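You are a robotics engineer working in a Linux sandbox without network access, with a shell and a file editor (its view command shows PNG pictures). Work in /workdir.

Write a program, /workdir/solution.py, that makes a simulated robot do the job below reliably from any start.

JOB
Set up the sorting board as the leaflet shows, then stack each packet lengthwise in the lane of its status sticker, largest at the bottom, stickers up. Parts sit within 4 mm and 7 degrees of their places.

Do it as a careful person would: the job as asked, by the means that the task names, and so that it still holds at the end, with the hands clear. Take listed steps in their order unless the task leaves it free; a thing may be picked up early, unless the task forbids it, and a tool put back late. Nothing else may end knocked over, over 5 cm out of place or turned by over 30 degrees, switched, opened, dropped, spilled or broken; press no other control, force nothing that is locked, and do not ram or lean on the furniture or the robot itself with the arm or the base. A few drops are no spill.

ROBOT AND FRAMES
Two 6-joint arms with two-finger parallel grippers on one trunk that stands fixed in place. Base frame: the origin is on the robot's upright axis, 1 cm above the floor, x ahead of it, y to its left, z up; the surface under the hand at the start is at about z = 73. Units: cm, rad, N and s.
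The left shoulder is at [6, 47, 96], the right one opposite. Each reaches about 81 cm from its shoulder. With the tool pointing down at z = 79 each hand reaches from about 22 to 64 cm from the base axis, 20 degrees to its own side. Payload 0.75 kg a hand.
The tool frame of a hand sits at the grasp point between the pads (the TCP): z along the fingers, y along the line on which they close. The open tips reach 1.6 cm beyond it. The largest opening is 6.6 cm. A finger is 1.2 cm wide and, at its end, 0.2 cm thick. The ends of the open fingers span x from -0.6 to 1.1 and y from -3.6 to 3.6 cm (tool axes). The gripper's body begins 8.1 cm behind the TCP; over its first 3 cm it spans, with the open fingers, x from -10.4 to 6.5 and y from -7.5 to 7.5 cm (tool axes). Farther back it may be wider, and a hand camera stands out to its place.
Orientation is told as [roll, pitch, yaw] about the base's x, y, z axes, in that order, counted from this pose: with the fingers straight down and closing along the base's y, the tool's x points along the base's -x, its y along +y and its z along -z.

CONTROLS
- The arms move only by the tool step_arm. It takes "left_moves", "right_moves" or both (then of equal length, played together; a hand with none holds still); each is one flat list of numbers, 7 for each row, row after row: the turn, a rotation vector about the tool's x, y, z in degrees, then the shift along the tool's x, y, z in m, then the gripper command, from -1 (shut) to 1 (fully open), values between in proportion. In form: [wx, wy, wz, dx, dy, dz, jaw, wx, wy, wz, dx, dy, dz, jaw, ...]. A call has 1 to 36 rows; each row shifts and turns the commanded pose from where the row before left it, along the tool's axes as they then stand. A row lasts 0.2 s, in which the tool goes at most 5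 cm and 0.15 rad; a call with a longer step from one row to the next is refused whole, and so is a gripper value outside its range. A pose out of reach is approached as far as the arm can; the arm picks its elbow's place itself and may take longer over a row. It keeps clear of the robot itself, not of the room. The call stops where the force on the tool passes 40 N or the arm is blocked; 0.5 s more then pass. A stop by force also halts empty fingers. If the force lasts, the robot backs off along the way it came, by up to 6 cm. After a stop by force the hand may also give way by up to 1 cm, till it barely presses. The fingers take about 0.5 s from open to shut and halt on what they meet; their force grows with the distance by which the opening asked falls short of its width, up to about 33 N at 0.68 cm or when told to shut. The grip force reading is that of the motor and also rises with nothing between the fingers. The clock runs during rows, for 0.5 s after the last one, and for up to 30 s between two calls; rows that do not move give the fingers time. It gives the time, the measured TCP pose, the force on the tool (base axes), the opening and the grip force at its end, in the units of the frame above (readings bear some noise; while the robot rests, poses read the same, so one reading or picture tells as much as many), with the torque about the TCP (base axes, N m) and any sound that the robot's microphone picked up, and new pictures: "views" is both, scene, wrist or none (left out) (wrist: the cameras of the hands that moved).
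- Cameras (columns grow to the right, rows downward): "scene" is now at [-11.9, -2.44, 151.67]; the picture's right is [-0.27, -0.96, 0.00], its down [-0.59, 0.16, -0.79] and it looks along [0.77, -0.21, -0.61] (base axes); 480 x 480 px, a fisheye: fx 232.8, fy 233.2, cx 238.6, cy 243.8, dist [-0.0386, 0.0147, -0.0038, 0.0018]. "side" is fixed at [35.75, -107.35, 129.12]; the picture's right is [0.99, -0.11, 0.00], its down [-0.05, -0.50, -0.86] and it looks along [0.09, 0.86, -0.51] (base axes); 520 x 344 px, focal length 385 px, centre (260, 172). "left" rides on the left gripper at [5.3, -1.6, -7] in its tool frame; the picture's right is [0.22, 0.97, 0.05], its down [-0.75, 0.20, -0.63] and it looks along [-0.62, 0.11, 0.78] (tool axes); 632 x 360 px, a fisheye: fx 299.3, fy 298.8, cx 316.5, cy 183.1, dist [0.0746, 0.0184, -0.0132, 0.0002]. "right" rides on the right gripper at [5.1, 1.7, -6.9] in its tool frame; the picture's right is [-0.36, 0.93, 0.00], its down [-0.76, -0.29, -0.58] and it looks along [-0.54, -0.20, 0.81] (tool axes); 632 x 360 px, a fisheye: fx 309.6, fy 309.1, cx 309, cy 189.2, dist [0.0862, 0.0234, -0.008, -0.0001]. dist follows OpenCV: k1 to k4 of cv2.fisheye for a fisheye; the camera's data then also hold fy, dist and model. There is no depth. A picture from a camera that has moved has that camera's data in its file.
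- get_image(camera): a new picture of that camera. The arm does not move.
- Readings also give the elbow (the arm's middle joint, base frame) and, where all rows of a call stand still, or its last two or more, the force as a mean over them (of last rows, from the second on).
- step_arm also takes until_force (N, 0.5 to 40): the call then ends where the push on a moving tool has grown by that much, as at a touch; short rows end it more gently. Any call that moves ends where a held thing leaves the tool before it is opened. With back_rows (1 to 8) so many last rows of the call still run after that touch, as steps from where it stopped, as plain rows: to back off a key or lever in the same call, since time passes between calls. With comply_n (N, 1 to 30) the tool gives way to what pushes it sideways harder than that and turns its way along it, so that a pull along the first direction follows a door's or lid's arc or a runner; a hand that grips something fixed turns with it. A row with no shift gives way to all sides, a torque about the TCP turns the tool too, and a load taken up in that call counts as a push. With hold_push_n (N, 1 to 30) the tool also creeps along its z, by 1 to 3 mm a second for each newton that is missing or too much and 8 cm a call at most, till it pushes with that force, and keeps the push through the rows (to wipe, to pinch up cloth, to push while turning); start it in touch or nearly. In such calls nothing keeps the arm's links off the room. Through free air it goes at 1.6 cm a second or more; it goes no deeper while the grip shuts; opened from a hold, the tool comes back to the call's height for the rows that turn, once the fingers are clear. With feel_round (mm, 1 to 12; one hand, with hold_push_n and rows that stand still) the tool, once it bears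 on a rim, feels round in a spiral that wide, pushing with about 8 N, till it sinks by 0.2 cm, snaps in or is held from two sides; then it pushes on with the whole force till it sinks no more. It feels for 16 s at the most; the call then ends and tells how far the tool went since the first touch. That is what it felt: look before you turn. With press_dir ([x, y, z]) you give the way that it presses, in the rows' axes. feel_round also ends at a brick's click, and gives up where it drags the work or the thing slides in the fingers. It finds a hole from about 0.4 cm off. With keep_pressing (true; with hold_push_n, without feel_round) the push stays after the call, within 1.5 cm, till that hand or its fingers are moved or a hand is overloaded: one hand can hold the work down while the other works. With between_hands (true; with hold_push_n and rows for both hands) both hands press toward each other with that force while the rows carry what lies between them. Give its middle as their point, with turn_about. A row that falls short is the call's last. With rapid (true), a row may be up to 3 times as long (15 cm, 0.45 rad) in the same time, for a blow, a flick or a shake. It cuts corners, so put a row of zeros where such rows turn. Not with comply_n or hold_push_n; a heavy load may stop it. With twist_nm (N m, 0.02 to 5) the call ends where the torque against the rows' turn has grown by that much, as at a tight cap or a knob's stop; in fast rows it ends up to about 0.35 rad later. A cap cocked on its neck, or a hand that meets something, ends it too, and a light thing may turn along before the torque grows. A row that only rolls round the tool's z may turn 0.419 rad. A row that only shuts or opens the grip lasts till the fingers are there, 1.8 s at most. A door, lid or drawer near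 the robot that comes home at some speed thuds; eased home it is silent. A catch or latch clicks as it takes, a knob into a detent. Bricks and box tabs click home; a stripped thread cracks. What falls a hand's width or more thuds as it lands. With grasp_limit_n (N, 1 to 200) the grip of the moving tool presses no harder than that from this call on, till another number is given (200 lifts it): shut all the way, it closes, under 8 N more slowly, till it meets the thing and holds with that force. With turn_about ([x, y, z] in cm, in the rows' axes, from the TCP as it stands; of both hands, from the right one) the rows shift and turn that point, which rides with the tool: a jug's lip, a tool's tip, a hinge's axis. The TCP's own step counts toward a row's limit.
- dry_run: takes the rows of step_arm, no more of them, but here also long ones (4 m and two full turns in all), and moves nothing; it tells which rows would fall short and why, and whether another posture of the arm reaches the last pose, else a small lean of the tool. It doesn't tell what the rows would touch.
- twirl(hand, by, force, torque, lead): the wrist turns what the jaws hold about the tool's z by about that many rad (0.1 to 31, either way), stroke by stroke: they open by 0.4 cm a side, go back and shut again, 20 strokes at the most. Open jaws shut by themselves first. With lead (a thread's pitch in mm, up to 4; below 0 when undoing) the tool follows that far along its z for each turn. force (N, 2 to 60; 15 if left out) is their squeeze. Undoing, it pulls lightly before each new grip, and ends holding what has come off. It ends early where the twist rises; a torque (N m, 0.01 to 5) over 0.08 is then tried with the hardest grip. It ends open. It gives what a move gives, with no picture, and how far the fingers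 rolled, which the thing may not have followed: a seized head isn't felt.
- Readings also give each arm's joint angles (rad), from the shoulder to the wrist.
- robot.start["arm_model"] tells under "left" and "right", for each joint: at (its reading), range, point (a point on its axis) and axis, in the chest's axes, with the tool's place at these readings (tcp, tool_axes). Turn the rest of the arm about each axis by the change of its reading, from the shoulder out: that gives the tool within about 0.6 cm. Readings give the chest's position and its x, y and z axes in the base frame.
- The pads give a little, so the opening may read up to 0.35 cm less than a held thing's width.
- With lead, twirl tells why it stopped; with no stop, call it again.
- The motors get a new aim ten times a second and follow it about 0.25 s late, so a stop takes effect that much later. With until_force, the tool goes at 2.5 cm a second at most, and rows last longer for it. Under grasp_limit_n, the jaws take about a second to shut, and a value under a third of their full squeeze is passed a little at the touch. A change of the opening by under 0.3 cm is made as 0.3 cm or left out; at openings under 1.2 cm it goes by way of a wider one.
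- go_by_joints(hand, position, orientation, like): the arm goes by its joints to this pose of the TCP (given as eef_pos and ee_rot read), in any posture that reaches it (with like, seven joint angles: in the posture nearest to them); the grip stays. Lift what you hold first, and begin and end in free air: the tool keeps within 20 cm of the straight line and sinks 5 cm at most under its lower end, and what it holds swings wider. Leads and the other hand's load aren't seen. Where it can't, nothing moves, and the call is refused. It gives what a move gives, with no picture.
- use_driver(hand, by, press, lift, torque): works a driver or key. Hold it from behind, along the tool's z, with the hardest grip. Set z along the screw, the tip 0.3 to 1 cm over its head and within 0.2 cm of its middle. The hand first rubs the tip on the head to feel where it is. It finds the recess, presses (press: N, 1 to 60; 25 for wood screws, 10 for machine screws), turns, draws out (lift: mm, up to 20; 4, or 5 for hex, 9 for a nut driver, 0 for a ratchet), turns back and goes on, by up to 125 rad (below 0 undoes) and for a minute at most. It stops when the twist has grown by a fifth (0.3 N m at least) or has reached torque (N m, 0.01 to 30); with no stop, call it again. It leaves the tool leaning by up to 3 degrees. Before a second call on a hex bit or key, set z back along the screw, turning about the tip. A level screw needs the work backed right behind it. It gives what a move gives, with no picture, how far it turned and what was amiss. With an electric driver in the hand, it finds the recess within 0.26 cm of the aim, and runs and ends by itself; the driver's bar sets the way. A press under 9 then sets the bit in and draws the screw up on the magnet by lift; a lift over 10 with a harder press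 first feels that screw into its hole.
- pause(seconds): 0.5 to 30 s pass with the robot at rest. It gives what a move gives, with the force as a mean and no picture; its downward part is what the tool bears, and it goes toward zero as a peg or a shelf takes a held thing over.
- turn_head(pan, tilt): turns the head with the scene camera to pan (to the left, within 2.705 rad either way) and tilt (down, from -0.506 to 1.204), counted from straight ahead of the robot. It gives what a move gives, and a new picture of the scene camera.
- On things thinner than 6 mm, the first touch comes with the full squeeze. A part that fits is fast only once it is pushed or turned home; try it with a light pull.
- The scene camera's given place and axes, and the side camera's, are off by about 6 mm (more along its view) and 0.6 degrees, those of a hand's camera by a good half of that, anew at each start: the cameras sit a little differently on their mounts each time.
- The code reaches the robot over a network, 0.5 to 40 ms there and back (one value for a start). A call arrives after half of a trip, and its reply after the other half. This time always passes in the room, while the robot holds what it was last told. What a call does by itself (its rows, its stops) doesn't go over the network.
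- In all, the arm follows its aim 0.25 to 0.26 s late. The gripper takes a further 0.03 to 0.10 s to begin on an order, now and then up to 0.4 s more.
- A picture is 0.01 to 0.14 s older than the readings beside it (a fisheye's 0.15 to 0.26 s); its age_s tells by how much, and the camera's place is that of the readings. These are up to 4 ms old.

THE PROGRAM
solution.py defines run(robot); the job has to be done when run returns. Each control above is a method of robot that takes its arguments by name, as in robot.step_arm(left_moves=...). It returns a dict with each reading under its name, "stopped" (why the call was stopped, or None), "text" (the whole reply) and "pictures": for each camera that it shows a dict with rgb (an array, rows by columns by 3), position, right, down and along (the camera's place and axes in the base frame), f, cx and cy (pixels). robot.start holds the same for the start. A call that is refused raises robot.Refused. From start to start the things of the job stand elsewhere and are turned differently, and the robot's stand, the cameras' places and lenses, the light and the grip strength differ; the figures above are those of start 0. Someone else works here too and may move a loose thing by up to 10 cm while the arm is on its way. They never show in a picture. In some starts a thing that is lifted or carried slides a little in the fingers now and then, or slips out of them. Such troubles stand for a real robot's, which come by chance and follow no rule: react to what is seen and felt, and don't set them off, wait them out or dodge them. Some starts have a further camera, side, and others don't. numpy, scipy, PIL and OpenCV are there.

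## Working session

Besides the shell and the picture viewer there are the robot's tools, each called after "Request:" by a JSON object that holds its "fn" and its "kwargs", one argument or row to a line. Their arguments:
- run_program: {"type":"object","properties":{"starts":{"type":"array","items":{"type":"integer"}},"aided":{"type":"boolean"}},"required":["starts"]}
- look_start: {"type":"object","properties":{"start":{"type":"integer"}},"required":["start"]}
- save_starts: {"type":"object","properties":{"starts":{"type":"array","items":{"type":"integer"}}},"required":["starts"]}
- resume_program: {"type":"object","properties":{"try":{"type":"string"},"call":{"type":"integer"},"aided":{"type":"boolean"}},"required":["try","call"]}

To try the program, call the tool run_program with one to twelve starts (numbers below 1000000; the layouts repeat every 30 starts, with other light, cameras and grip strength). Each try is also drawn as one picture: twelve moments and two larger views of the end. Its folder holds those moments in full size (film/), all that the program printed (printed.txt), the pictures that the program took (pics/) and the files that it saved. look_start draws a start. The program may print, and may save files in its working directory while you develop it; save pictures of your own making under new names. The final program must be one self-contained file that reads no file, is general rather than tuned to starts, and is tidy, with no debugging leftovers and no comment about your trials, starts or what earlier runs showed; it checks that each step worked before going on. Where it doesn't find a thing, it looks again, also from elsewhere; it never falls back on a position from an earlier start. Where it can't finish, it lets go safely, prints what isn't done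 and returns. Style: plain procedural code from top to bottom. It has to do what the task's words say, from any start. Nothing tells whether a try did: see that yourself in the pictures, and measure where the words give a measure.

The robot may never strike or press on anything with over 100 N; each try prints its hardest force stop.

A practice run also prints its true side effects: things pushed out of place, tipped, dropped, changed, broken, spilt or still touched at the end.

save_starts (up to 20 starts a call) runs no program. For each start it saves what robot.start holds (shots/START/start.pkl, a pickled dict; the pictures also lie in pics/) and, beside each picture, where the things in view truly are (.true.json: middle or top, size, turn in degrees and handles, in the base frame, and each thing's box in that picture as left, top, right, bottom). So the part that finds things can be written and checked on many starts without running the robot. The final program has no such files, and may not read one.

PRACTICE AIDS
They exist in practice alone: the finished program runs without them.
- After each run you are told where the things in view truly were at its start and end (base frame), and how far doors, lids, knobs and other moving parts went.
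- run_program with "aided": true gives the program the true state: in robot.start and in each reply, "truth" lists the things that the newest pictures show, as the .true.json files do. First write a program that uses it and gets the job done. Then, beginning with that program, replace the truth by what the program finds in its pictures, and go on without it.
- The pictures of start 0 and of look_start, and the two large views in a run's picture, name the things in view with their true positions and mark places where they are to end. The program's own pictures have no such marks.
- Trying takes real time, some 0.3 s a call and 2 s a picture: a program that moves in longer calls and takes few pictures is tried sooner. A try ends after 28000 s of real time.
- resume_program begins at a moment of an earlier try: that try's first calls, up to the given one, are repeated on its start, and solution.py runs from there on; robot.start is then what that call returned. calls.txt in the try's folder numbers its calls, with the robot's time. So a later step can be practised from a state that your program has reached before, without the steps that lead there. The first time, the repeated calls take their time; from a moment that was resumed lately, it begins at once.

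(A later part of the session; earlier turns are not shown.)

```bash
cd /workdir && cat src/80_handle* src/72_moves*
```

```text
# ---------------------------------------------------------------- taking and leaving parts

LIGHT, GENTLE, FIRM = 6, 18, 200


def roomiest_gap(world, part, hold):
    """The opening that leaves the fingers most room between the part and its neighbours."""
    boxes, width = obstacles(world, part), hold["width"]
    return max(np.linspace(jaw_gap(width, hold["roll"]), jaw_gap(width + 1.6, hold["roll"]), 5),
               key=lambda gap: min(clearances(finger_pieces(gap), hold["tool"][None], boxes)[0], (gap - width) / 2))


def is_holding(world, arm, roll=0.0):
    return -min(0.5, arm["width"] - 0.06) < opening(world, arm) - arm["width"] < 0.5 + 2.5 * abs(roll)


def rise(world, arm, height, way=Z):
    """Straight up or along another way, slowly at first."""
    here, stages = tool(world, arm), [h for h in (0.2, 0.5, 1, 1.5, 2) if h < height] + [height]
    return glide(world, arm, [shifted(here, h * way) for h in stages], 1.2)


def squared_grip(seen, grasp):
    """The part's pose in the tool once the closing fingers have centred and squared it."""
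    slip = pose(-PINCH) @ seen @ grasp @ pose(PINCH)
    return pose(PINCH + slip[:3, 3] * [1, 0, 1], turn(turn_of(slip) * Y)) @ pose(-PINCH) @ inverse(grasp)


def close_in(world, arm, goal, width, tolerance):
    """Brings the open fingers to a pose, the more exactly the less room they have beside the part."""
    tips = TIP + np.outer([1, -1], Y) * max(width / 2, 2)
    tolerance = np.array([1, 1, 1.6]) * np.clip((arm["jaw"] - width) / 4, 0.1, tolerance)
    return glide(world, arm, [goal], 0.7) and settle(world, arm, goal, tips, tolerance)


def pinch(world, arm, part, T, hold):
    """Shuts the fingers on a part in this pose. Tells whether they hold it; if not, they open again."""
    gap, roll, seen = arm["jaw"], hold.get("roll", 0.0), inverse(tool(world, arm)) @ T
    set_jaws(world, arm, 0, grasp_limit_n=GENTLE if part["kind"] == "packet" else LIGHT if roll else FIRM)
    arm["width"] = hold["width"]
    if is_holding(world, arm, roll):
        arm.update(held=part, grip=squared_grip(seen, hold["grasp"]))
    else:
        set_jaws(world, arm, gap)
    return arm["held"] is part


def ease_out(world, arm):
    """Grips a thin part firmly; if it is pinched askew, only once it has swung into line just under a pocket's rim."""
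    here = tool(world, arm)
    swing = (arm["held"]["T"] - here @ arm["grip"])[:3, 3]
    if opening(world, arm) > arm["width"] + 0.12:
        stages = ((0, 0.2), (0.1, 0.55), (0.4, 0.9), (1, 1.05))
        glide(world, arm, [shifted(here, share * swing + height * Z) for share, height in stages], 0.3, False)
    set_jaws(world, arm, 0, grasp_limit_n=FIRM)


def lift(world, arm, hold, gap):
    """Lifts the pinched part. Tells whether it came free; if it sticks, the fingers leave it."""
    part, start = arm["held"], tool(world, arm)[2, 3]
    if hold["roll"] and part["kind"] != "packet":
        ease_out(world, arm)
    if not any(rise(world, arm, HOVER + start - tool(world, arm)[2, 3]) or tool(world, arm)[2, 3] > start + 2.5
               for _ in range(3)):
        let_go(world, arm, gap, part["T"])
        return False
    part.update(T=None, missed_in=None, accepted=False)
    if part["kind"] == "packet" and abs(apply(hold["grasp"], TIP)[1]) > 2.5:
        measure_grip(world, arm, None)
    return True


def take(world, part, hold):
    """Picks a part up, measuring it again on the way. Tells whether it is in the hand."""
    arm, relative = world["arms"][hold["hand"]], inverse(part["T"]) @ hold["tool"]
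    gap, across = roomiest_gap(world, part, hold), (part["T"] @ hold["grasp"])[:3, 1]
    up = unit(Z - across[2] * across)
    top = max((corners(box) @ up).max() for box in placed(part["boxes"], part["T"], world["scale"]))
    above = top - (apply(hold["tool"], finger_pieces(gap)[:2]) @ up).min() + 0.6
    make_way(world, arm)
    arm["jaw"] = WIDE
    if not travel(world, arm, shifted(hold["tool"], above * up + max(HOVER - above, 2) * Z)):
        return False
    for height, tolerance in ((above, 0.17), (0, 0.22)):
        seen = confirm(world, [hand_view(world, arm)], part)
        goal, arm["jaw"] = shifted(part["T"] @ relative, height * up), gap
        if not (seen and close_in(world, arm, goal, hold["width"], tolerance)):
            rise(world, arm, HOVER - height, up)
            return False
    if hold["bite"] < 0.6:
        glide(world, arm, [shifted(goal, -0.25 * up)], 0.2, False)
    if not pinch(world, arm, part, part["T"], hold):
        rise(world, arm, HOVER, up)
        return False
    return lift(world, arm, hold, gap)


def both_views(world, arm, watcher):
    """A picture by the working hand, and one by the watching hand with the working gripper blanked out."""
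    views = [hand_view(world, arm)]
    if watcher:
        views.append(hand_view(world, watcher))
        blank_out(views[1], apply(tool(world, arm), gripper_pieces(arm, opening(world, arm))), 1)
    return views


def measure_grip(world, arm, watcher):
    """Measures how the part lies in the hand, where it may have slid or swung. Tells whether it was seen there."""
    if not is_holding(world, arm):
        return False
    views, here, thin = both_views(world, arm, watcher), tool(world, arm), arm["width"] < 1

    def fit_about(slide, swing, swung=0.0):
        guess = here @ about(PINCH, turn(swung * Y)) @ arm["grip"]
        twists = np.diag([slide, 0.04, slide, 0.08 if thin else 0.03, swing, 0.02 if thin else 0.008])
        modes = modes_about(apply(here, PINCH), guess[:3, 3], twists @ np.kron(np.eye(2), here[:3, :3].T))
        fit = fit_part(world, views, arm["held"], guess, modes)
        return {"T": fit["T"], **{key: fit[key] - 0.03 * slide - 0.06 * bool(swung) for key in ("score", "rank")}}

    fit = max(fit_about(0.15, 0.04), fit_about(0.35, 0.07), fit_about(0.7, 0.16), key=lambda fit: fit["score"])
    if fit["score"] < (0.42 if watcher else 0.28):
        fit = max(fit, *(fit_about(0.9, 0.13, a * DEG) for a in range(-90, 91, 20)), key=lambda fit: fit["rank"])
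    if fit["score"] > GOOD_FIT:
        arm["grip"] = inverse(here) @ fit["T"]
    return fit["score"] > GOOD_FIT


def leaving_hold(world, arm, part, T):
    return list_holds(world, part, T, present_grasp(arm), False).get((arm["hand"], 0))


def entry_path(world, arm, move):
    """Tool poses that bring a thin part into its slot: one end first, up to that end's stop, then level."""
    half, depth, paths = arm["held"]["size"][1] * world["scale"] / 2, move["depth"], []
    for end in (1, -1):
        tilt = about(end * half * Y, turn(-0.27 * end * depth / half * X))
        stages = ((tilt, -0.35, depth + 0.3), (tilt, -0.35, 0.66 * depth), (tilt, 0.22, 0.66 * depth),
                  (pose(), 0.2, 0.5 * depth), (pose(), 0, 0))
        paths.append(np.array([move["T"] @ pose(end * slide * Y + height * Z) @ T @ inverse(arm["grip"])
                               for T, slide, height in stages]))
    return max(paths, key=lambda path: reachable(arm, path).all() + solve(arm["hand"], path[1])[2])


def dropping_pose(move, hold):
    """Where a packet is let go. If it is held off its middle it tips, and lands a little toward the fingers."""
    return shifted(hold["tool"], 0.25 * Z - 0.03 * np.clip(apply(hold["grasp"], TIP)[1], -3.5, 3.5) * move["T"][:3, 1])


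def lower(world, arm, move, watcher, trusting):
    """Lowers the held part from above into its place. Gives the hold there, or None if it did not get in."""
    part, depth = arm["held"], move["depth"]
    for height, tolerance in ((1.0, [0.4, 0.4, 0.5]), (0, [0.11, 0.11, 0.22])):
        hold = (measure_grip(world, arm, watcher) or trusting) and leaving_hold(world, arm, part, move["T"])
        if not hold or not is_holding(world, arm):
            return None
        path = entry_path(world, arm, move) if depth else [dropping_pose(move, hold)]
        goal, feet = shifted(path[0], height * Z), apply(arm["grip"], (CORNERS[::2] + Z / 2) * part["size"])
        if not (glide(world, arm, [goal], 0.7) and settle(world, arm, goal, feet, tolerance)):
            return None
    if depth:
        if not (glide(world, arm, path[1:2], 0.35) and glide(world, arm, path[2:], 0.35, False)):
            return None
        measure_grip(world, arm, watcher)
        ends = apply(inverse(move["T"]) @ tool(world, arm) @ arm["grip"], np.outer([0.5, -0.5], Y) * part["size"])
        if abs(ends[:, 0].mean()) > 0.6 or ends[:, 2].max() > depth - 0.7 or not is_holding(world, arm):
            return None
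    return hold


def let_go(world, arm, gap, T):
    """Leaves the held part, which should come to rest in that pose, and lifts the hand off it."""
    set_jaws(world, arm, gap)
    arm["held"]["T"], arm["held"] = T, None
    rise(world, arm, HOVER)
    set_jaws(world, arm, WIDE)


def put_down(world, arm):
    """The last resort: leaves the held part, turned as it is, on the roomiest spot of the table in reach."""
    here, pieces = tool(world, arm), load_pieces(world, arm, WIDE)
    offset = here[:3, 3] * [1, 1, 0] + (apply(here, pieces)[..., 2].min() - 0.4) * Z
    goals = pose(free_table(world) - offset) @ here
    worth = clearances(pieces, goals, kit_boxes(world) + world["racks"]) + 9 * reachable(arm, goals)
    if travel(world, arm, shifted(goals[worth.argmax()], HOVER * Z)):
        glide(world, arm, [goals[worth.argmax()]], 0.5)
    let_go(world, arm, jaw_gap(arm["width"]), tool(world, arm) @ arm["grip"])


def deliver(world, arm, move, attempt):
    """Leaves the held part in the move's place and checks it there. Tells whether the hand let go."""
    part, watcher = arm["held"], partner(world, arm)
    if not travel(world, arm, shifted(move["leave"]["tool"], HOVER * Z)):
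        rise(world, arm, 2)
        measure_grip(world, arm, None)
        return False
    if (arm["width"] > 1 and not attempt) or not go_to_see(world, watcher, part, shifted(move["T"], 3 * Z)):
        watcher = None
    hold = lower(world, arm, move, watcher, attempt > 2)
    if not hold:
        rise(world, arm, 4)
        return False
    let_go(world, arm, roomiest_gap(world, part, hold), move["T"])
    if not confirm(world, both_views(world, arm, watcher), part, any_way=part["lost_at"] is not None):
        look_around(world, move["T"][:3, 3])
    return True


def back_off(world, arm):
    rise(world, arm, 1.5 * HOVER, -tool(world, arm)[:3, 2])


def hand_over(world, arm, move):
    """Passes the held part to the other hand in the air. Gives the arm that holds it in the end."""
    part, other, hold = arm["held"], partner(world, arm), {**move["leave"], "roll": 0.0}

    def goal(back):
        return tool(world, arm) @ arm["grip"] @ hold["grasp"] @ pose(-back * Z)

    def is_ready():
        return (measure_grip(world, arm, other)
                and room_beside(world, present_hold(arm), other["hand"], hold["grasp"][None], hold["width"])[0] > 0.3)

    if not (travel(world, arm, move["T"] @ inverse(arm["grip"])) and go_to_see(world, other, part, move["T"])
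            and is_ready() and route(world, other, goal(1.5 * HOVER))[1] and travel(world, other, goal(1.5 * HOVER))):
        return arm
    other["jaw"] = jaw_gap(hold["width"] + 0.6)
    if not (all(is_ready() and close_in(world, other, goal(back), hold["width"], 0.17) for back in (4, 0))
            and pinch(world, other, part, tool(world, arm) @ arm["grip"], hold)):
        back_off(world, other)
        return arm
    set_jaws(world, arm, jaw_gap(arm["width"] + 0.6))
    arm["held"] = None
    back_off(world, arm)
    return other


def carry(world, arm, move):
    """Brings the held part to its place, planning anew after each setback."""
    part = arm["held"]
    for attempt in range(9):
        if not is_holding(world, arm):
            set_jaws(world, arm, 0)
            if opening(world, arm) < 0.06 + 0.15 * arm["width"]:
                arm["held"], part["lost_at"] = None, tool(world, arm)[:3, 3]
                rise(world, arm, HOVER)
                return
        make_way(world, arm)
        if attempt:
            move = plan_carry(world, arm, move["direct"] and attempt < 6, move["avoid"])
        if not move or not is_holding(world, arm) or attempt == 8:
            break
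        if move["leave"]["hand"] != arm["hand"]:
            arm = hand_over(world, arm, move)
        elif deliver(world, arm, move, attempt):
            return
    put_down(world, arm)
    look_around(world, part["T"][:3, 3])


# ---------------------------------------------------------------- planning moves
# A move takes a part with one hold ("take") and leaves it with another ("leave") in a pose "T",
# which lies "depth" deep in a slot or pocket. Where these are holds of different hands, the one
# passes the part to the other in the air.

DEPTHS = {"packet": 0.0, "sign": POCKET_TOP, "divider": RAIL_TOP}


def cheapest(options):
    return min(options, key=lambda option: option["cost"], default=None)


def free_table(world):
    """Spots on the table that lie well within its edges."""
    x, y, across, along = cv2.boundingRect(world["table"])
    return np.array([(a, b, table_height(world)) for a in range(x, x + across, 3) for b in range(y, y + along, 3)
                     if cv2.pointPolygonTest(world["table"], (a, b), True) > 4])


def list_stops(world, part, avoid):
    """Poses in which a part can wait for another grasp, and their costs: free table, for a sign rather a pocket."""
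    boxes, scale = kit_boxes(world, part) + world["racks"] + list(avoid), world["scale"]
    stops = pose(free_table(world)[:, None], turns(Z, np.arange(0, 360, 15) * DEG)).reshape(-1, 4, 4)
    room = clearances(((CORNERS + Z / 2) * (part["size"] * scale + 2 * X))[None], stops, boxes)
    stops, costs = stops[room > 0.8], 2 * np.exp(-room[room > 0.8])
    if part["kind"] != "sign":
        return stops, costs
    pockets = np.array([way for y in LANES
                        for way in ways_round(part, world["board"] @ pose(scale * (POCKET_X * X + y * Y)))])
    empty = clearances(corners(block(-0.5, 0.5, -3, 3, 2.5, 6))[None], pockets, boxes) > 0.2
    return np.r_[stops, pockets[empty]], np.r_[costs + 0.7 * DETOUR_COST, np.zeros(empty.sum())]


def leg_costs(world, holds, stops, boxes):
    """For each stop and hold: the cost of the hold and of its grasp at that stop (without boxes, by reach alone)."""
    costs = np.full((len(stops), len(holds) + 1), np.inf)
    for i, hold in enumerate(holds):
        arm, tools = world["arms"][hold["hand"]], stops @ hold["grasp"]
        costs[:, i] = hold["cost"] + pose_costs(arm, tools, np.full(len(tools), hold["width"]), boxes)
    return costs


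def varied(holds):
    """The cheapest hold for each arm and orientation."""
    kinds = {}
    for hold in sorted(holds, key=lambda hold: hold["cost"]):
        kinds.setdefault((hold["hand"], *hold["grasp"][:3, :3].round(2).ravel()), hold)
    return list(kinds.values())


def relay_move(world, part, takes, leaves, avoid):
    """The best move to a stop from which one of the last holds can take the part, or else nearer to that."""
    (stops, own_costs), takes, leaves = list_stops(world, part, avoid), varied(takes), varied(leaves)
    goal = world["board"] @ part["seat"]
    for boxes, keep in (([], 80), (obstacles(world, part), 1)):
        first = leg_costs(world, takes, stops, boxes)
        farther = DETOUR_COST + np.abs(stops[:, 1, 3] - goal[1, 3]) / 8 - stops[:, :3, 1] @ goal[:3, 1]
        costs = own_costs + first.min(1) + np.minimum(leg_costs(world, leaves, stops, boxes).min(1), farther)
        best = np.argsort(costs)[:keep]
        if not np.isfinite(costs).any():
            return None
        stops, own_costs = stops[best], own_costs[best]
    hold = takes[first[best[0]].argmin()]
    return {"take": hold, "leave": {**hold, "tool": stops[0] @ hold["grasp"], "roll": 0.0}, "T": stops[0],
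            "depth": POCKET_TOP * world["scale"] * (stops[0, 2, 3] > table_height(world)), "last": False,
            "cost": costs[best[0]] + REGRASP_COST}


def meeting(world, holds):
    """A pose in the air in which two hands reach their grasps of a part most easily, or None."""
    random, count, boxes = world["random"], 6000, obstacles(world)
    places = random.uniform((28, -12, 18), (50, 12, 36), (count, 3)) + table_height(world) * Z
    poses, costs = pose(places, Rotation.random(count, random).as_matrix()), np.zeros(count)
    for hold, back in itertools.product(holds, (0, 1.5 * HOVER)):
        arm, tools = world["arms"][hold["hand"]], poses @ hold["grasp"] @ pose(-back * Z)
        costs += np.abs(solve(arm["hand"], tools) - [0, 0, 1.4, 0, 1.1, 0]) ** 2 @ [0, 0, 2, 1, 2, 0.2]
        fine = reachable(arm, tools, 2.5)
        fine[fine] = clearances(gripper_pieces(arm, WIDE), tools[fine], boxes) > 3.5
        poses, costs = poses[fine], costs[fine]
    return poses[costs.argmin()] if len(poses) else None


def room_beside(world, hold, hand, grasps, width):
    """The gap between the hand of one hold and another hand that comes in open for each of these grasps."""
    boxes = placed(gripper_boxes(world["arms"][hold["hand"]], jaw_gap(hold["width"])), hold["grasp"], 1)
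    pieces = gripper_pieces(world["arms"][hand], jaw_gap(width + 0.6))
    return np.min([clearances(pieces, grasps @ pose(-back * Z), boxes) for back in (0, 3)], 0)


def spread_of(holds, count):
    """Some of the holds, more of the cheap ones."""
    holds = sorted(holds, key=lambda hold: hold["cost"])
    return [holds[i] for i in np.unique((len(holds) * np.linspace(0, 0.95, count) ** 2).astype(int))] if holds else []


def passing_move(world, takes, leaves):
    """The best move that passes the part to one of the last holds of the other hand."""
    options = []
    for first in spread_of(takes, 40):
        others = spread_of([hold for hold in leaves if hold["hand"] != first["hand"]], 150)
        grasps = np.array([hold["grasp"] for hold in others])
        room = room_beside(world, first, others[0]["hand"], grasps, others[0]["width"])
        options += [{"take": first, "leave": hold, "depth": 0.0, "last": False,
                     "cost": first["cost"] + hold["cost"] + 3 / gap ** 2 + PASSING_COST}
                    for hold, gap in zip(others, room) if gap > 0.7]
    for option in spread_of(options, 25):
        option["T"] = meeting(world, (option["take"], option["leave"]))
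        if option["T"] is not None:
            return option
    return None


def best_move(world, part, grasps, takes, direct=True, avoid=()):
    """The cheapest way toward the part's seat that begins with one of these holds (not direct: to a stop)."""
    if not takes:
        return None
    goals, moves = ways_round(part, world["board"] @ part["seat"]), []
    for goal in goals if direct else []:
        moves += [{"take": takes[key], "leave": leave, "T": goal, "depth": DEPTHS[part["kind"]] * world["scale"],
                   "last": True, "cost": takes[key]["cost"] + leave["cost"]}
                  for key, leave in list_holds(world, part, goal, grasps, False).items() if key in takes]
    least = cheapest(takes.values())["cost"]
    if not moves or cheapest(moves)["cost"] > least + REGRASP_COST:
        upright = list_grasps(world, part, goals[0])
        leaves = [hold for goal in goals for hold in list_holds(world, part, goal, upright, False).values()]
        moves += filter(None, [relay_move(world, part, takes.values(), leaves, avoid)])
        if not moves or (part["kind"] == "sign" and direct and cheapest(moves)["cost"] > least + PASSING_COST):
            leaves += [{"hand": hand, "grasp": grasp, "width": width, "cost": cost + PASSING_COST}
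                       for grasp, width, _, cost in zip(*upright) for hand in HANDS]
            moves += filter(None, [passing_move(world, takes.values(), leaves)])
    return {**cheapest(moves), "direct": direct, "avoid": avoid} if moves else None


def plan_move(world, part, direct=True, avoid=()):
    grasps = list_grasps(world, part, part["T"])
    return best_move(world, part, grasps, list_holds(world, part, part["T"], grasps, True), direct, avoid)


def present_grasp(arm):
    return inverse(arm["grip"])[None], np.array([arm["width"]]), np.full(1, np.inf), np.zeros(1)


def present_hold(arm):
    return {"hand": arm["hand"], "grasp": inverse(arm["grip"]), "width": arm["width"], "cost": 0.0}


def plan_carry(world, arm, direct, avoid):
    """Like plan_move, for a part that is in the hand."""
    return best_move(world, arm["held"], present_grasp(arm), {(arm["hand"], 0): present_hold(arm)}, direct, avoid)
```

```bash
cd /workdir && cat src/40_motion* src/60_find*
```

```text
# ---------------------------------------------------------------- moving

HOVER = 6.0


def read_pose(world, hand):
    reading = world["reading"]
    return pose(reading[hand + "_eef_pos"],
                Rotation.from_euler("xyz", reading[hand + "_ee_rot"]).as_matrix() @ FINGERS_DOWN)


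def make_arm(world, hand):
    lens = make_view(world["reading"]["pictures"][hand])
    camera = inverse(read_pose(world, hand)) @ lens["T"]
    return {"hand": hand, "offsets": np.zeros(6), "mounted": camera, "camera": camera, "lens": lens,
            "aim": read_pose(world, hand), "aim_known": False, "jaw": WIDE, "held": None, "grip": None, "width": 0,
            "white": np.ones(3), "miss": np.zeros(6)}


def partner(world, arm):
    return world["arms"][OTHER[arm["hand"]]]


def joints(world, arm):
    return solve(arm["hand"], read_pose(world, arm["hand"])) + arm["offsets"]


def tool(world, arm):
    return chain(arm["hand"], joints(world, arm))[0]


def opening(world, arm):
    return world["reading"][arm["hand"] + "_opening"]


def is_borne(world, arm):
    """Whether something pushes the hand up by more than the joints' friction can explain."""
    return world["reading"][arm["hand"] + "_wrist_force"][2] > 7.5


def reset_aim(world, arm):
    """In free air: gives the arm a known commanded pose, where it stands."""
    q = joints(world, arm) - arm["offsets"]
    aim = chain(arm["hand"], q - lag(q, 0))[0]
    angles = Rotation.from_matrix(aim[:3, :3] @ FINGERS_DOWN).as_euler("xyz")
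    try:
        world["reading"] = world["robot"].go_by_joints(
            hand=arm["hand"], position=aim[:3, 3].tolist(), orientation=angles.tolist(),
            like=list(world["reading"][arm["hand"] + "_joint angles"]))
    except world["robot"].Refused:
        return
    arm.update(aim=aim, aim_known=not world["reading"]["stopped"])


def play(world, arm, aims, rest=0, **options):
    """Sends commanded poses as rows, which count in tenths of a millimetre. Tells whether they ran to their end."""
    hand, jaw, rows = arm["hand"], float(np.clip(2 * arm["jaw"] / WIDE - 1, -1, 1)), []
    for aim in aims:
        first, whole = arm["aim"], twist_between(arm["aim"], aim)
        count = int(max(np.linalg.norm(whole[:3]) / 4.8, np.linalg.norm(whole[3:]) / 0.145)) + 1
        for i in range(1, count + 1):
            step = inverse(arm["aim"]) @ twisted(first, whole * i / count)
            degrees, shift = np.round(turn_of(step) / DEG, 2), np.round(step[:3, 3], 2)
            rows.append([*degrees.tolist(), *(shift / 100).tolist(), jaw])
            arm["aim"] = arm["aim"] @ pose(shift, turn(degrees * DEG))
    rows += [[0, 0, 0, 0, 0, 0, jaw]] * rest
    for i in range(0, len(rows), 36):
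        world["reading"] = world["robot"].step_arm(**{hand + "_moves": sum(rows[i:i + 36], [])}, **options)
        if world["reading"]["stopped"]:
            arm["aim"], arm["aim_known"] = read_pose(world, hand), False
            return False
    return True


def follow(world, arm, path, free=True):
    """Moves through true joint angles, aiming ahead of each joint by its friction. Tells whether it got there.

    In free air, what each joint then misses corrects the next moves.
    """
    before, aims, direction = joints(world, arm) - arm["offsets"], [], np.zeros(6)
    standing = solve(arm["hand"], arm["aim"]) - before
    for q in np.array(path) - arm["offsets"]:
        moving = np.abs(q - before) > 0.0008
        direction = np.where(moving, np.sign(q - before), direction)
        lead = -lag(q, direction) - arm["miss"]
        if not aims and len(path) > 1:
            aims.append(before + 0.2 * standing + 0.8 * lead)
        aims.append(q + lead)
        before = np.where(moving, q, before)
    if not play(world, arm, [chain(arm["hand"], q)[0] for q in aims], 1):
        return False
    if free:
        if is_borne(world, arm) and tool(world, arm)[2, 3] > chain(arm["hand"], path[-1])[0][2, 3] + 0.3:
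            return False
        arm["miss"] += 0.3 * np.abs(direction) * np.clip(joints(world, arm) - path[-1], -0.012, 0.012)
    return True


def straight(arm, first, last, step):
    whole = twist_between(first, last)
    count = int(max(np.linalg.norm(whole[:3]), 20 * np.linalg.norm(whole[3:])) / step) + 1
    path = solve(arm["hand"], np.array([twisted(first, whole * (i + 1) / count) for i in range(count)]))
    return list(np.clip(path, JOINT_LOW - 0.08 + arm["offsets"], JOINT_HIGH + 0.015 + arm["offsets"]))


def glide(world, arm, goals, step, free=True):
    """Moves in straight lines through tool poses, in rows of about that length."""
    stops = [tool(world, arm), *goals]
    return follow(world, arm, [q for a, b in zip(stops, goals) for q in straight(arm, a, b, step)], free)


def settle(world, arm, goal, points, tolerance, tries=6):
    """Nudges the joints until points of the tool lie within a tolerance (x, y, z) of their goal.

    The tolerance widens with each try. The shoulder, which sticks most, rests unless it is needed.
    """
    for attempt in range(tries + 1):
        q = joints(world, arm)
        T, pivots, axes = chain(arm["hand"], q)
        error = (apply(goal, points) - apply(T, points)) / tolerance
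        if np.abs(error).max() < 1 + 0.04 * attempt ** 2 or attempt == tries:
            return np.abs(error).max() < 2.5
        rate = (np.cross(axes[:, None], apply(T, points) - pivots[:, None]) / tolerance).reshape(6, -1)
        for _ in range(2):
            nudge = np.linalg.solve(rate @ rate.T + np.eye(6) / 0.012 ** 2, rate @ error.ravel())
            rate[1] *= abs(nudge[1]) > 0.0025
        if not follow(world, arm, [q + nudge]):
            return False


def set_jaws(world, arm, width, **options):
    arm["jaw"] = width
    return play(world, arm, [], 2, **options)


def load_pieces(world, arm, width):
    """The gripper with what it holds, in the tool's frame."""
    boxes = placed(arm["held"]["boxes"], arm["grip"], world["scale"]) if arm["held"] else []
    return np.concatenate([gripper_pieces(arm, width)] + [corners(b)[None] for b in boxes])


def link_boxes(hand, q):
    """The upper arm and the forearm."""
    points, boxes = chain(hand, q)[1], []
    for a, b in ((points[1], points[2]), (points[2], points[4])):
        along, across = unit(b - a), unit(np.cross(Z, points[4] - points[1]))
        boxes.append((pose((a + b) / 2, np.c_[along, across, np.cross(along, across)]), np.array([38.0, 10, 10])))
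    return boxes


def arm_boxes(world, arm):
    """The room that an arm takes, with its load."""
    load = placed(arm["held"]["boxes"], arm["grip"], world["scale"]) if arm["held"] else []
    return (placed(gripper_boxes(arm, opening(world, arm)) + load, tool(world, arm), 1)
            + link_boxes(arm["hand"], joints(world, arm)))


def room_for(world, arm, postures, width):
    """For each posture, the least gap between the hand and anything else, or between the two arms."""
    hand, other = arm["hand"], arm_boxes(world, partner(world, arm))
    poses = np.array([chain(hand, q)[0] for q in postures])
    forearms = np.array([corners(link_boxes(hand, q)[1]) for q in postures])
    return np.minimum(clearances(load_pieces(world, arm, width), poses, obstacles(world, arm["held"]) + other),
                      gaps(forearms, other).min(1))


def kit_boxes(world, without=None):
    boxes = placed(BOARD_BOXES, world["board"], world["scale"]) + world["leaflet"]
    for part in world["parts"]:
        if part is not without and part["T"] is not None:
            boxes += placed(part["boxes"], part["T"], world["scale"])
    return boxes


def table_height(world):
    return world["board"][2, 3] - PLATE * world["scale"]


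def obstacles(world, without=None):
    """The kit, the signs' racks, the table and the robot's own platform."""
    clutter = 0 if world["surveyed"] else 8
    return (kit_boxes(world, without) + world["racks"]
            + [block(10, 120, -120, 120, 60, table_height(world) + clutter), block(-30, 17, -62, 62, 70, 85)])


def route(world, arm, goal):
    """A path in the joints to the goal, raised no more than it needs to be, and whether it keeps clear."""
    hand, first, last = arm["hand"], joints(world, arm), solve(arm["hand"], goal)
    options = []
    for hoist, fold in ((0, 0), (0.05, 0), (0.1, 0), (0.16, 0), (0.25, 0), (0.35, 0.15), (0.55, 0.3), (0.8, 0.6)):
        stops = [first, last]
        if hoist:
            stops[1:1] = [q + [0, -hoist, fold, 0, min(hoist - fold, 2.05 - q[4]), 0] for q in stops]
        path = [first]
        for a, b in zip(stops, stops[1:]):
            poses = [chain(hand, a + (b - a) * s)[0] for s in np.linspace(0, 1, 5)]
            steps = np.array([twist_between(A, B) for A, B in zip(poses, poses[1:])])
            count = int(np.maximum(np.linalg.norm(steps[:, :3], axis=1) / 2.2,
                                   np.linalg.norm(steps[:, 3:], axis=1) / 0.09).sum()) + 2
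            path += [a + (b - a) * s * s * (3 - 2 * s) for s in np.arange(1, count + 1) / count]
        clear = room_for(world, arm, path, max(opening(world, arm), arm["jaw"]))
        options.append((clear.min(), -hoist, path[1:]))
        if clear.min() > min(1.8, clear[0] - 0.15, clear[-1] - 0.15):
            return path[1:], True
    room, _, path = max(options, key=lambda option: option[:2])
    return path, room > 1


def travel(world, arm, goal):
    if not arm["aim_known"]:
        reset_aim(world, arm)
    return follow(world, arm, route(world, arm, goal)[0])


def park(world, arm):
    goal = pose((32, 62 * SIDE[arm["hand"]], 104), FINGERS_DOWN)
    if np.linalg.norm(tool(world, arm)[:3, 3] - goal[:3, 3]) > 5:
        travel(world, arm, goal)


# ---------------------------------------------------------------- finding parts

CELL = 0.5
# A paint, a range of its hue in degrees, and the least depth of colour in that range.
HUES = ((BROWN, -85, -36, 0.17), (0, -108, -81, 0.26), (0, -108, -73.5, 0.52), (0, -108, -66, 0.9),
        (1, 100, 181, 0.28), (2, -178, -112, 0.26), (3, -30, 35, 0.33), (3, -40, 0, 0.44), (3, -49, 0, 0.58))


def paints(rgb, white):
    """The paint of each pixel, by its hue: an index into COLOURS, PLAIN or BROWN."""
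    r, g, b = np.moveaxis(np.log(cv2.GaussianBlur(rgb, (0, 0), 0.8) * (white.mean() / white) + 8), -1, 0)
    hue, depth = np.arctan2(b - g, r - g) / DEG, np.hypot(r - g, b - g)
    out = np.full(hue.shape, PLAIN, np.uint8)
    for paint, low, high, least in HUES:
        out[(hue > low) & (hue < high) & (depth > least)] = paint
    return out


def gather_evidence(views, low, high):
    """For each cell of a block of space: the share of views that show each paint there, and the
    strength and doubled direction of the level edges on which the views agree."""
    x, y, levels = (np.arange(a, b, CELL) for a, b in zip(low, high))
    floor = np.stack(np.meshgrid(x, y, [0.0], indexing="ij"), -1)[:, :, 0]
    fine = (3 * len(y), 3 * len(x))
    votes = np.zeros((len(levels), len(x), len(y), 8), np.float32)
    relief = np.zeros((len(levels),) + fine[::-1], np.float32)
    for view in views:
        grey = np.log(view["rgb"].mean(2, np.float32) + 15)
        detail = np.tanh((cv2.GaussianBlur(grey, (0, 0), 0.8) - cv2.GaussianBlur(grey, (0, 0), 2.5)) / 0.05)
        for i, z in enumerate(levels):
            ray = view["T"][:3, 3] - floor - z * Z
            pixels = project(view, floor + z * Z).astype(np.float32)
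            weight = np.float32(in_sight(view, pixels) * np.clip(unit(ray)[..., 2] - 0.45, 0, 0.35))
            votes[i] += np.eye(8, dtype=np.float32)[cv2.remap(view["paint"], pixels, None, 0)] * weight[..., None]
            relief[i] += (cv2.remap(detail, cv2.resize(pixels, fine), None, cv2.INTER_LINEAR)
                          * cv2.resize(cv2.erode(weight, None), fine))
    for i in range(len(levels)):
        total = votes[i].sum(-1) + 0.1
        votes[i] /= total[..., None]
        dx, dy = np.gradient(cv2.GaussianBlur(relief[i] / cv2.resize(total + 0.3, fine), (0, 0), 0.7))
        tensor = cv2.GaussianBlur(np.dstack([dy * dy - dx * dx, -2 * dx * dy, dx * dx + dy * dy]), (0, 0), 1.5)
        votes[i, ..., 6:] = (tensor[..., :2] / (tensor[..., 2:] + 0.08 ** 2))[1::3, 1::3]
    return {"low": np.array(low), "cells": np.ascontiguousarray(votes.transpose(1, 2, 0, 3))}


def likeness(evidence, part, axes, places):
    """How well the evidence agrees with the part in each of many poses."""
    cells, edges, skin = evidence["cells"], part["edges"][::len(part["edges"]) // 70], part["skin"]

    def cells_of(rows, origins=places):
        spots = np.tensordot(axes, rows[:, :3] * evidence["scale"], (2, 1)) + (origins - evidence["low"])[..., None]
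        return np.ravel_multi_index(np.moveaxis((spots / CELL + 0.5).astype(int), 1, 0), cells.shape[:3], "clip")

    index, (u, v) = 8 * cells_of(edges), np.moveaxis(np.tensordot(axes[:, :2], edges[:, 3:6], (2, 1)), 1, 0)
    score = (cells.take(index + 6) * (u * u - v * v) + cells.take(index + 7) * 2 * u * v).mean(1)
    score -= 0.5 * ~evidence["open"].take(cells_of(part["size"] * [Z / 2], places + CELL * Z)[:, 0])
    if not part["colour"]:
        return score
    upward = np.maximum(axes[:, 2] @ skin[:, 3:6].T, part["kind"] == "sign")
    weight = skin[:, 7] * np.maximum(upward + 0.4 * (skin[:, 7] > 0), 0)
    agreement = (cells.take(8 * cells_of(skin) + skin[:, 6].astype(int)) * weight).sum(1)
    return 0.6 * score + agreement / np.maximum(weight, 0).sum(1)


def resting(world, part, axes):
    """How high the part's origin lies above its lowest corner, for one or many orientations."""
    points = np.concatenate([corners(box) for box in part["boxes"]]) * world["scale"]
    return -(axes[..., 2, :] @ points.T).min(-1)


def guess_poses(world, evidence, part, rests, rough):
    """Likely poses, best first: on the table, or (rough) also tilted and on top of other things."""
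    random, cells, count = world["random"], evidence["cells"], 4000 if part["colour"] and not rough else 20000
    skin = part["skin"]
    rows = skin[(skin[:, 7] > 0) & (skin[:, 6] != PLAIN)] if part["colour"] else part["edges"]
    floor = table_height(world) + RACK_PLATE * (part["kind"] == "sign") / 2
    axes = Rotation.from_euler("z", random.uniform(-np.pi, np.pi, count)).as_matrix() @ random.choice(rests, count)
    tilts = random.normal(size=(count, 3)) * [1, 1, 0] * rough * random.choice([0, 0.2, 0.5], (count, 1))
    axes = Rotation.from_rotvec(tilts).as_matrix() @ axes
    upward = axes[:, 2] @ rows[:, 3:6].T * (part["kind"] == "packet")
    anchor = rows[(upward + 0.3 * random.random(upward.shape)).argmax(1)]
    lever = np.einsum("nij,nj->ni", axes, anchor[:, :3] * world["scale"])
    channel = anchor[:, 6].astype(int) if part["colour"] else np.full(count, 6)
    places = np.zeros((count, 3))
    for c in np.unique(channel):
        chance = (evidence["open"] * (cells[..., c] if c < 6 else np.linalg.norm(cells[..., 6:], axis=-1)) ** 4).ravel()
        picks = np.searchsorted(np.cumsum(chance, dtype=float)[:-1], random.random((channel == c).sum()) * chance.sum())
        places[channel == c] = evidence["low"] + CELL * np.transpose(np.unravel_index(picks, cells.shape[:3]))
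    places -= lever
    for stride, keep in ((1.0, 60), (0.7, 40), (0.5, 30), (0.3, 20), (0.2, 20), (0, 12)):
        lowest = floor + resting(world, part, axes)
        places[:, 2] = np.maximum(places[:, 2], lowest) if rough else lowest
        score = likeness(evidence, part, axes, places)
        marks = np.c_[places, axes[..., 1] * (part["kind"] == "packet"), 2 * axes[..., 2]]
        best = distinct_best(score, marks, 1.3, keep)
        if not stride:
            return [(score[i], pose(places[i], axes[i])) for i in best]
        noise = random.normal(size=(len(best), 40, 6)) * stride * [1, 1, rough, 0.15 * rough, 0.15 * rough, 0.15]
        noise[:, 0] = 0
        places = np.repeat(places[best], 40, 0) + noise[..., :3].reshape(-1, 3)
        axes = Rotation.from_rotvec(noise[..., 3:].reshape(-1, 3)).as_matrix() @ np.repeat(axes[best], 40, 0)


def paint_match(world, views, part, T, others):
    """The share of the part's visible skin that shows the right paint between its print; less if little is visible."""
    skin, right, seen = part["skin"][part["skin"][:, 7] > 0], 0, 0.3
    points = apply(T, skin[:, :3] * world["scale"])
    for view in views:
        eye, spots = view["T"][:3, 3], project(view, points[:, None] + 0.5 * CORNERS)
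        facing = (unit(eye - points) * (skin[:, 3:6] @ T[:3, :3].T)).sum(1)
        weight = skin[:, 7] * np.maximum(facing - 0.1, 0) * in_sight(view, spots).all(1) * ~hidden(eye, points, others)
        right += weight @ np.minimum(2 * (sample(view["paint"], spots, cv2.INTER_NEAREST) == skin[:, 6:7]).mean(1), 1)
        seen += weight.sum()
    return right / seen


def stray_print(world, views, part, T):
    """The share of a sign's print that, in this pose, lies on the blank strip at its foot."""
    y, z = np.meshgrid(np.arange(-2.6, 2.7, 0.15), np.arange(0.5, 5.4, 0.15))
    stray, total = 0.0, 1.0
    for view in views:
        facing = unit(view["T"][:3, 3] - T[:3, 3]) @ T[:3, 0]
        face = np.dstack([0 * y + np.sign(facing) * SIGN_SIZE[0] / 2, y, z])
        pixels = project(view, apply(T, face * world["scale"]))
        painted = in_sight(view, pixels) & (sample(view["paint"], pixels, 0) == COLOURS.index(part["colour"]))
        seen = cv2.erode(cv2.dilate(np.uint8(painted), np.ones((5, 5))), np.ones((9, 9)))
        grey = np.log(sample(view["rgb"], pixels).mean(2) + 10)
        strokes = cv2.morphologyEx(grey, cv2.MORPH_BLACKHAT, np.ones((7, 7)))
        ink = np.clip(strokes - 0.04, 0, 0.1) * seen * max(abs(facing) - 0.25, 0)
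        stray, total = stray + ink[z < 1.9].sum(), total + ink.sum()
    return stray / total


def best_views(world, views, part, T, others, count=6):
    def worth(view):
        _, points, _, _, _ = edges_in_view(view, part["edges"][::5], T, world["scale"], part["opaque"], others)
        return len(points) / np.linalg.norm(view["T"][:3, 3] - T[:3, 3]) ** 1.5

    return sorted(views, key=worth, reverse=True)[:count]


def screens(world, part, T):
    """The opaque boxes that may hide some of a part in this pose."""
    boxes = placed(BOARD_BOXES[:-1], world["board"], world["scale"])
    for other in world["parts"]:
        if other is not part and other["T"] is not None:
            boxes += placed(other["opaque"], other["T"], world["scale"])
    near = gaps(apply(T, CORNERS * 2 * part["size"])[None], boxes)[0] < 12
    return [box for box, keep in zip(boxes, near) if keep]


def fit_part(world, views, part, T, modes):
    """Fits a part's edges about a pose. "score" tells how well edges and paints agree; "rank" counts print too."""
    others = screens(world, part, T)
    views = best_views(world, views, part, T, others)
    fit = fit_edges(views, part["edges"], T, world["scale"], modes, part["opaque"], others)
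    fit["paint"] = paint_match(world, views, part, fit["T"], others) if part["colour"] else 0.85
    fit["score"] = fit["support"] * max(fit["paint"], fit["support"] - 0.1) * (fit["count"] > 25)
    fit["rank"] = fit["score"] * (1 - stray_print(world, views, part, fit["T"]) if part["kind"] == "sign" else 1)
    return fit


def fit_any_way(world, views, part, T, modes):
    """Like fit_part, for a part that may be turned so that its outline looks much the same."""
    ways = [T, T @ HALF_TURN]
    if part["kind"] == "sign":
        ways = [T @ about(part["size"][2] * world["scale"] / 2 * Z, turn(k * np.pi / 2 * X)) for k in range(4)]
    return max((fit_part(world, views, part, way, modes) for way in ways), key=lambda fit: fit["rank"])


def is_vacant(world, part, T, slack):
    """Whether the part in this pose cuts no deeper than that into anything but a pocket."""
    core = apply(T, (CORNERS * [1, 0.85, 1] + Z / 2) * part["size"] * world["scale"])
    return gaps(core[None], kit_boxes(world, part)[len(LANES):]).min() > -slack


def mark_open(world, evidence):
    """Notes which cells lie off all the things that are known."""
    shape = evidence["cells"].shape[:3]
    evidence.update(scale=world["scale"], open=np.ones(shape, bool))
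    for box in kit_boxes(world):
        span = (corners((box[0], box[1] + 1.2)) - evidence["low"]) / CELL
        window = tuple(slice(*np.clip([int(a), int(b) + 2], 0, n)) for a, b, n in zip(span.min(0), span.max(0), shape))
        spots = evidence["low"] + CELL * np.moveaxis(np.mgrid[window], 0, -1)
        evidence["open"][window] &= (np.abs(apply(inverse(box[0]), spots)) > box[1] / 2 + [0.6, 0.6, 0.3]).any(-1)


def find_part(world, views, evidence, part, fallen=False):
    """The best fit of a part in the evidence, or None."""
    mark_open(world, evidence)
    guesses = guess_poses(world, evidence, part, part["rests"] if fallen else part["rests"][:1], fallen)
    guesses = [guess for guess in guesses if is_vacant(world, part, guess[1], 1.2)]
    tilt = 0.08 if fallen else 0.004
    modes = np.diag([0.3, 0.3, 0.2 + tilt, tilt, tilt, 0.07])
    fits = [fit_part(world, views, part, T, modes)
            for score, T in guesses[:4 + 2 * fallen] if score > max(0.2, 0.75 * guesses[0][0])]
    if fallen:
        fits = [fit_any_way(world, views, part, fit["T"], modes) for fit in fits]
    fits = [fit for fit in fits if fit["paint"] > 0.3 and is_vacant(world, part, fit["T"], 0.45)]
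    return max(fits, key=lambda fit: fit["rank"], default=None)
```

```bash
cd /workdir && ls runs | tail -14; ls runs/025_start60 | head -30; cat show.py; cat o.sh t.sh; cat dbg0.py
```

```text
022_start52
023_start49
024_start53
024_start54
024_start55
024_start56
024_start57
024_start76
025_start59
025_start60
025_start69
025_start75
025_start88
025_start98
calls.txt
ck_1047.70.pkl
ck_1121.20.pkl
ck_1205.20.pkl
ck_259.90.pkl
ck_388.90.pkl
ck_457.80.pkl
ck_526.70.pkl
ck_663.00.pkl
ck_731.30.pkl
ck_800.70.pkl
ck_868.20.pkl
ck_943.40.pkl
ck_986.40.pkl
film
film.png
fits.pkl
follow.pkl
lost_124.pkl
lost_149.pkl
lost_223.pkl
lost_244.pkl
lost_356.pkl
lost_371.pkl
o.txt
pics
printed.txt
solution.py
from lib import *
import sys
F=fits(sys.argv[1]); ims=[]
for n in map(int,sys.argv[2:]):
    r=F[n]; w,V,p=unpack(r)
    for v in V: ims.append(overlay(w,v,p,[r['fit']['T']],'%d %s s%.2f p%.2f'%(n,p['name'],r['fit']['support'],r['fit']['paint'])))
save('v/a.png',grid(ims,3))
# compact log: o.sh RUN [from] [to]
sed -n "${2:-1},${3:-\$}p" runs/$1/o.txt | grep -v -E "> (take|carry|lower|deliver)|deliver = True|pinch.*True|set_jaws [a-z]+ [1-9]|let_go|carry =|take = True|lower = [lr]|^$|calls 0" | sed 's/ packet//; s/ = True//; s/calls 1 //; s/ 0.70//; s/  */ /g; s/\[ /[/g' | cut -d'#' -f2- | cut -c1-150 | awk '{k=$1 $3 $4; if ($2 ~ /^fit/ && k==p) next; p=($2 ~ /^fit/)?k:""; print}'
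# troubles only: t.sh RUNPREFIX
for d in runs/$1*; do echo "== $d"; grep -n -E "stock|STOPPED|SOUND|REFUSED|= False|lower = None|PLAN.*None$|> look_around|> search|> put_down|> clearing|> hand_over|FOUND|LOST|ABORT|Error|real " $d/o.txt | sed 's/ packet//; s/  */ /g; s/: *[0-9.]* #/ #/' | sed "s/; the commanded.*//; s/stopped in //; s/\[.yellow., .blue., .green., .red.\] missing \[\]//" | cut -c1-120; grep "^END.*seat" $d/o.txt | tr -d '[]' | awk '{n=NF; d=sqrt($(n-4)^2+$(n-3)^2+$(n-2)^2); printf "%s%s:%d/%.1f ", substr($2,1,1),substr($3,1,1),$(n-7),d} END {print ""}'; done
import pickle,time,glob,os
_o=open('o.txt','w',buffering=1)
np.set_printoptions(precision=2,suppress=True,linewidth=200)
def heading(T):
    return np.arctan2(T[1, 0], T[0, 0])


def rays(view, pixels):
    q = (np.asarray(pixels, float) - view["centre"]) / view["focal"]
    radius = np.linalg.norm(q, axis=-1, keepdims=True) + 1e-9
    angle = radius
    for _ in range(8):
        angle = radius / np.polyval(view["lens"], angle ** 2)
    return np.concatenate([q / radius * np.sin(angle), np.cos(angle)], -1) @ view["T"][:3, :3].T


def on_level(view, pixels, height):
    ray, eye = rays(view, pixels), view["T"][:3, 3]
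    return eye + ray * ((height - eye[2]) / np.minimum(ray[..., 2:], -0.02))


def say(*a): print(*a,file=_o)
def checkpoint(w):
    r={k:v for k,v in w['reading'].items() if k not in('pictures','truth')}
    pickle.dump({**w,'robot':None,'reading':r},open('ck_%.2f.pkl'%r['t'],'wb'))
def restore(robot):
    t=robot.start['t']
    if t<1: return None
    F=glob.glob('/workdir/runs/*/ck_*.pkl'); f=min(F,key=lambda f:abs(float(f.split('ck_')[1][:-4])-t))
    w=pickle.load(open(f,'rb')); say('restored',f,t,np.subtract(w['reading']['left_eef_pos'],robot.start['left_eef_pos'])); w['robot']=robot; w['reading']=robot.start
    return w
```

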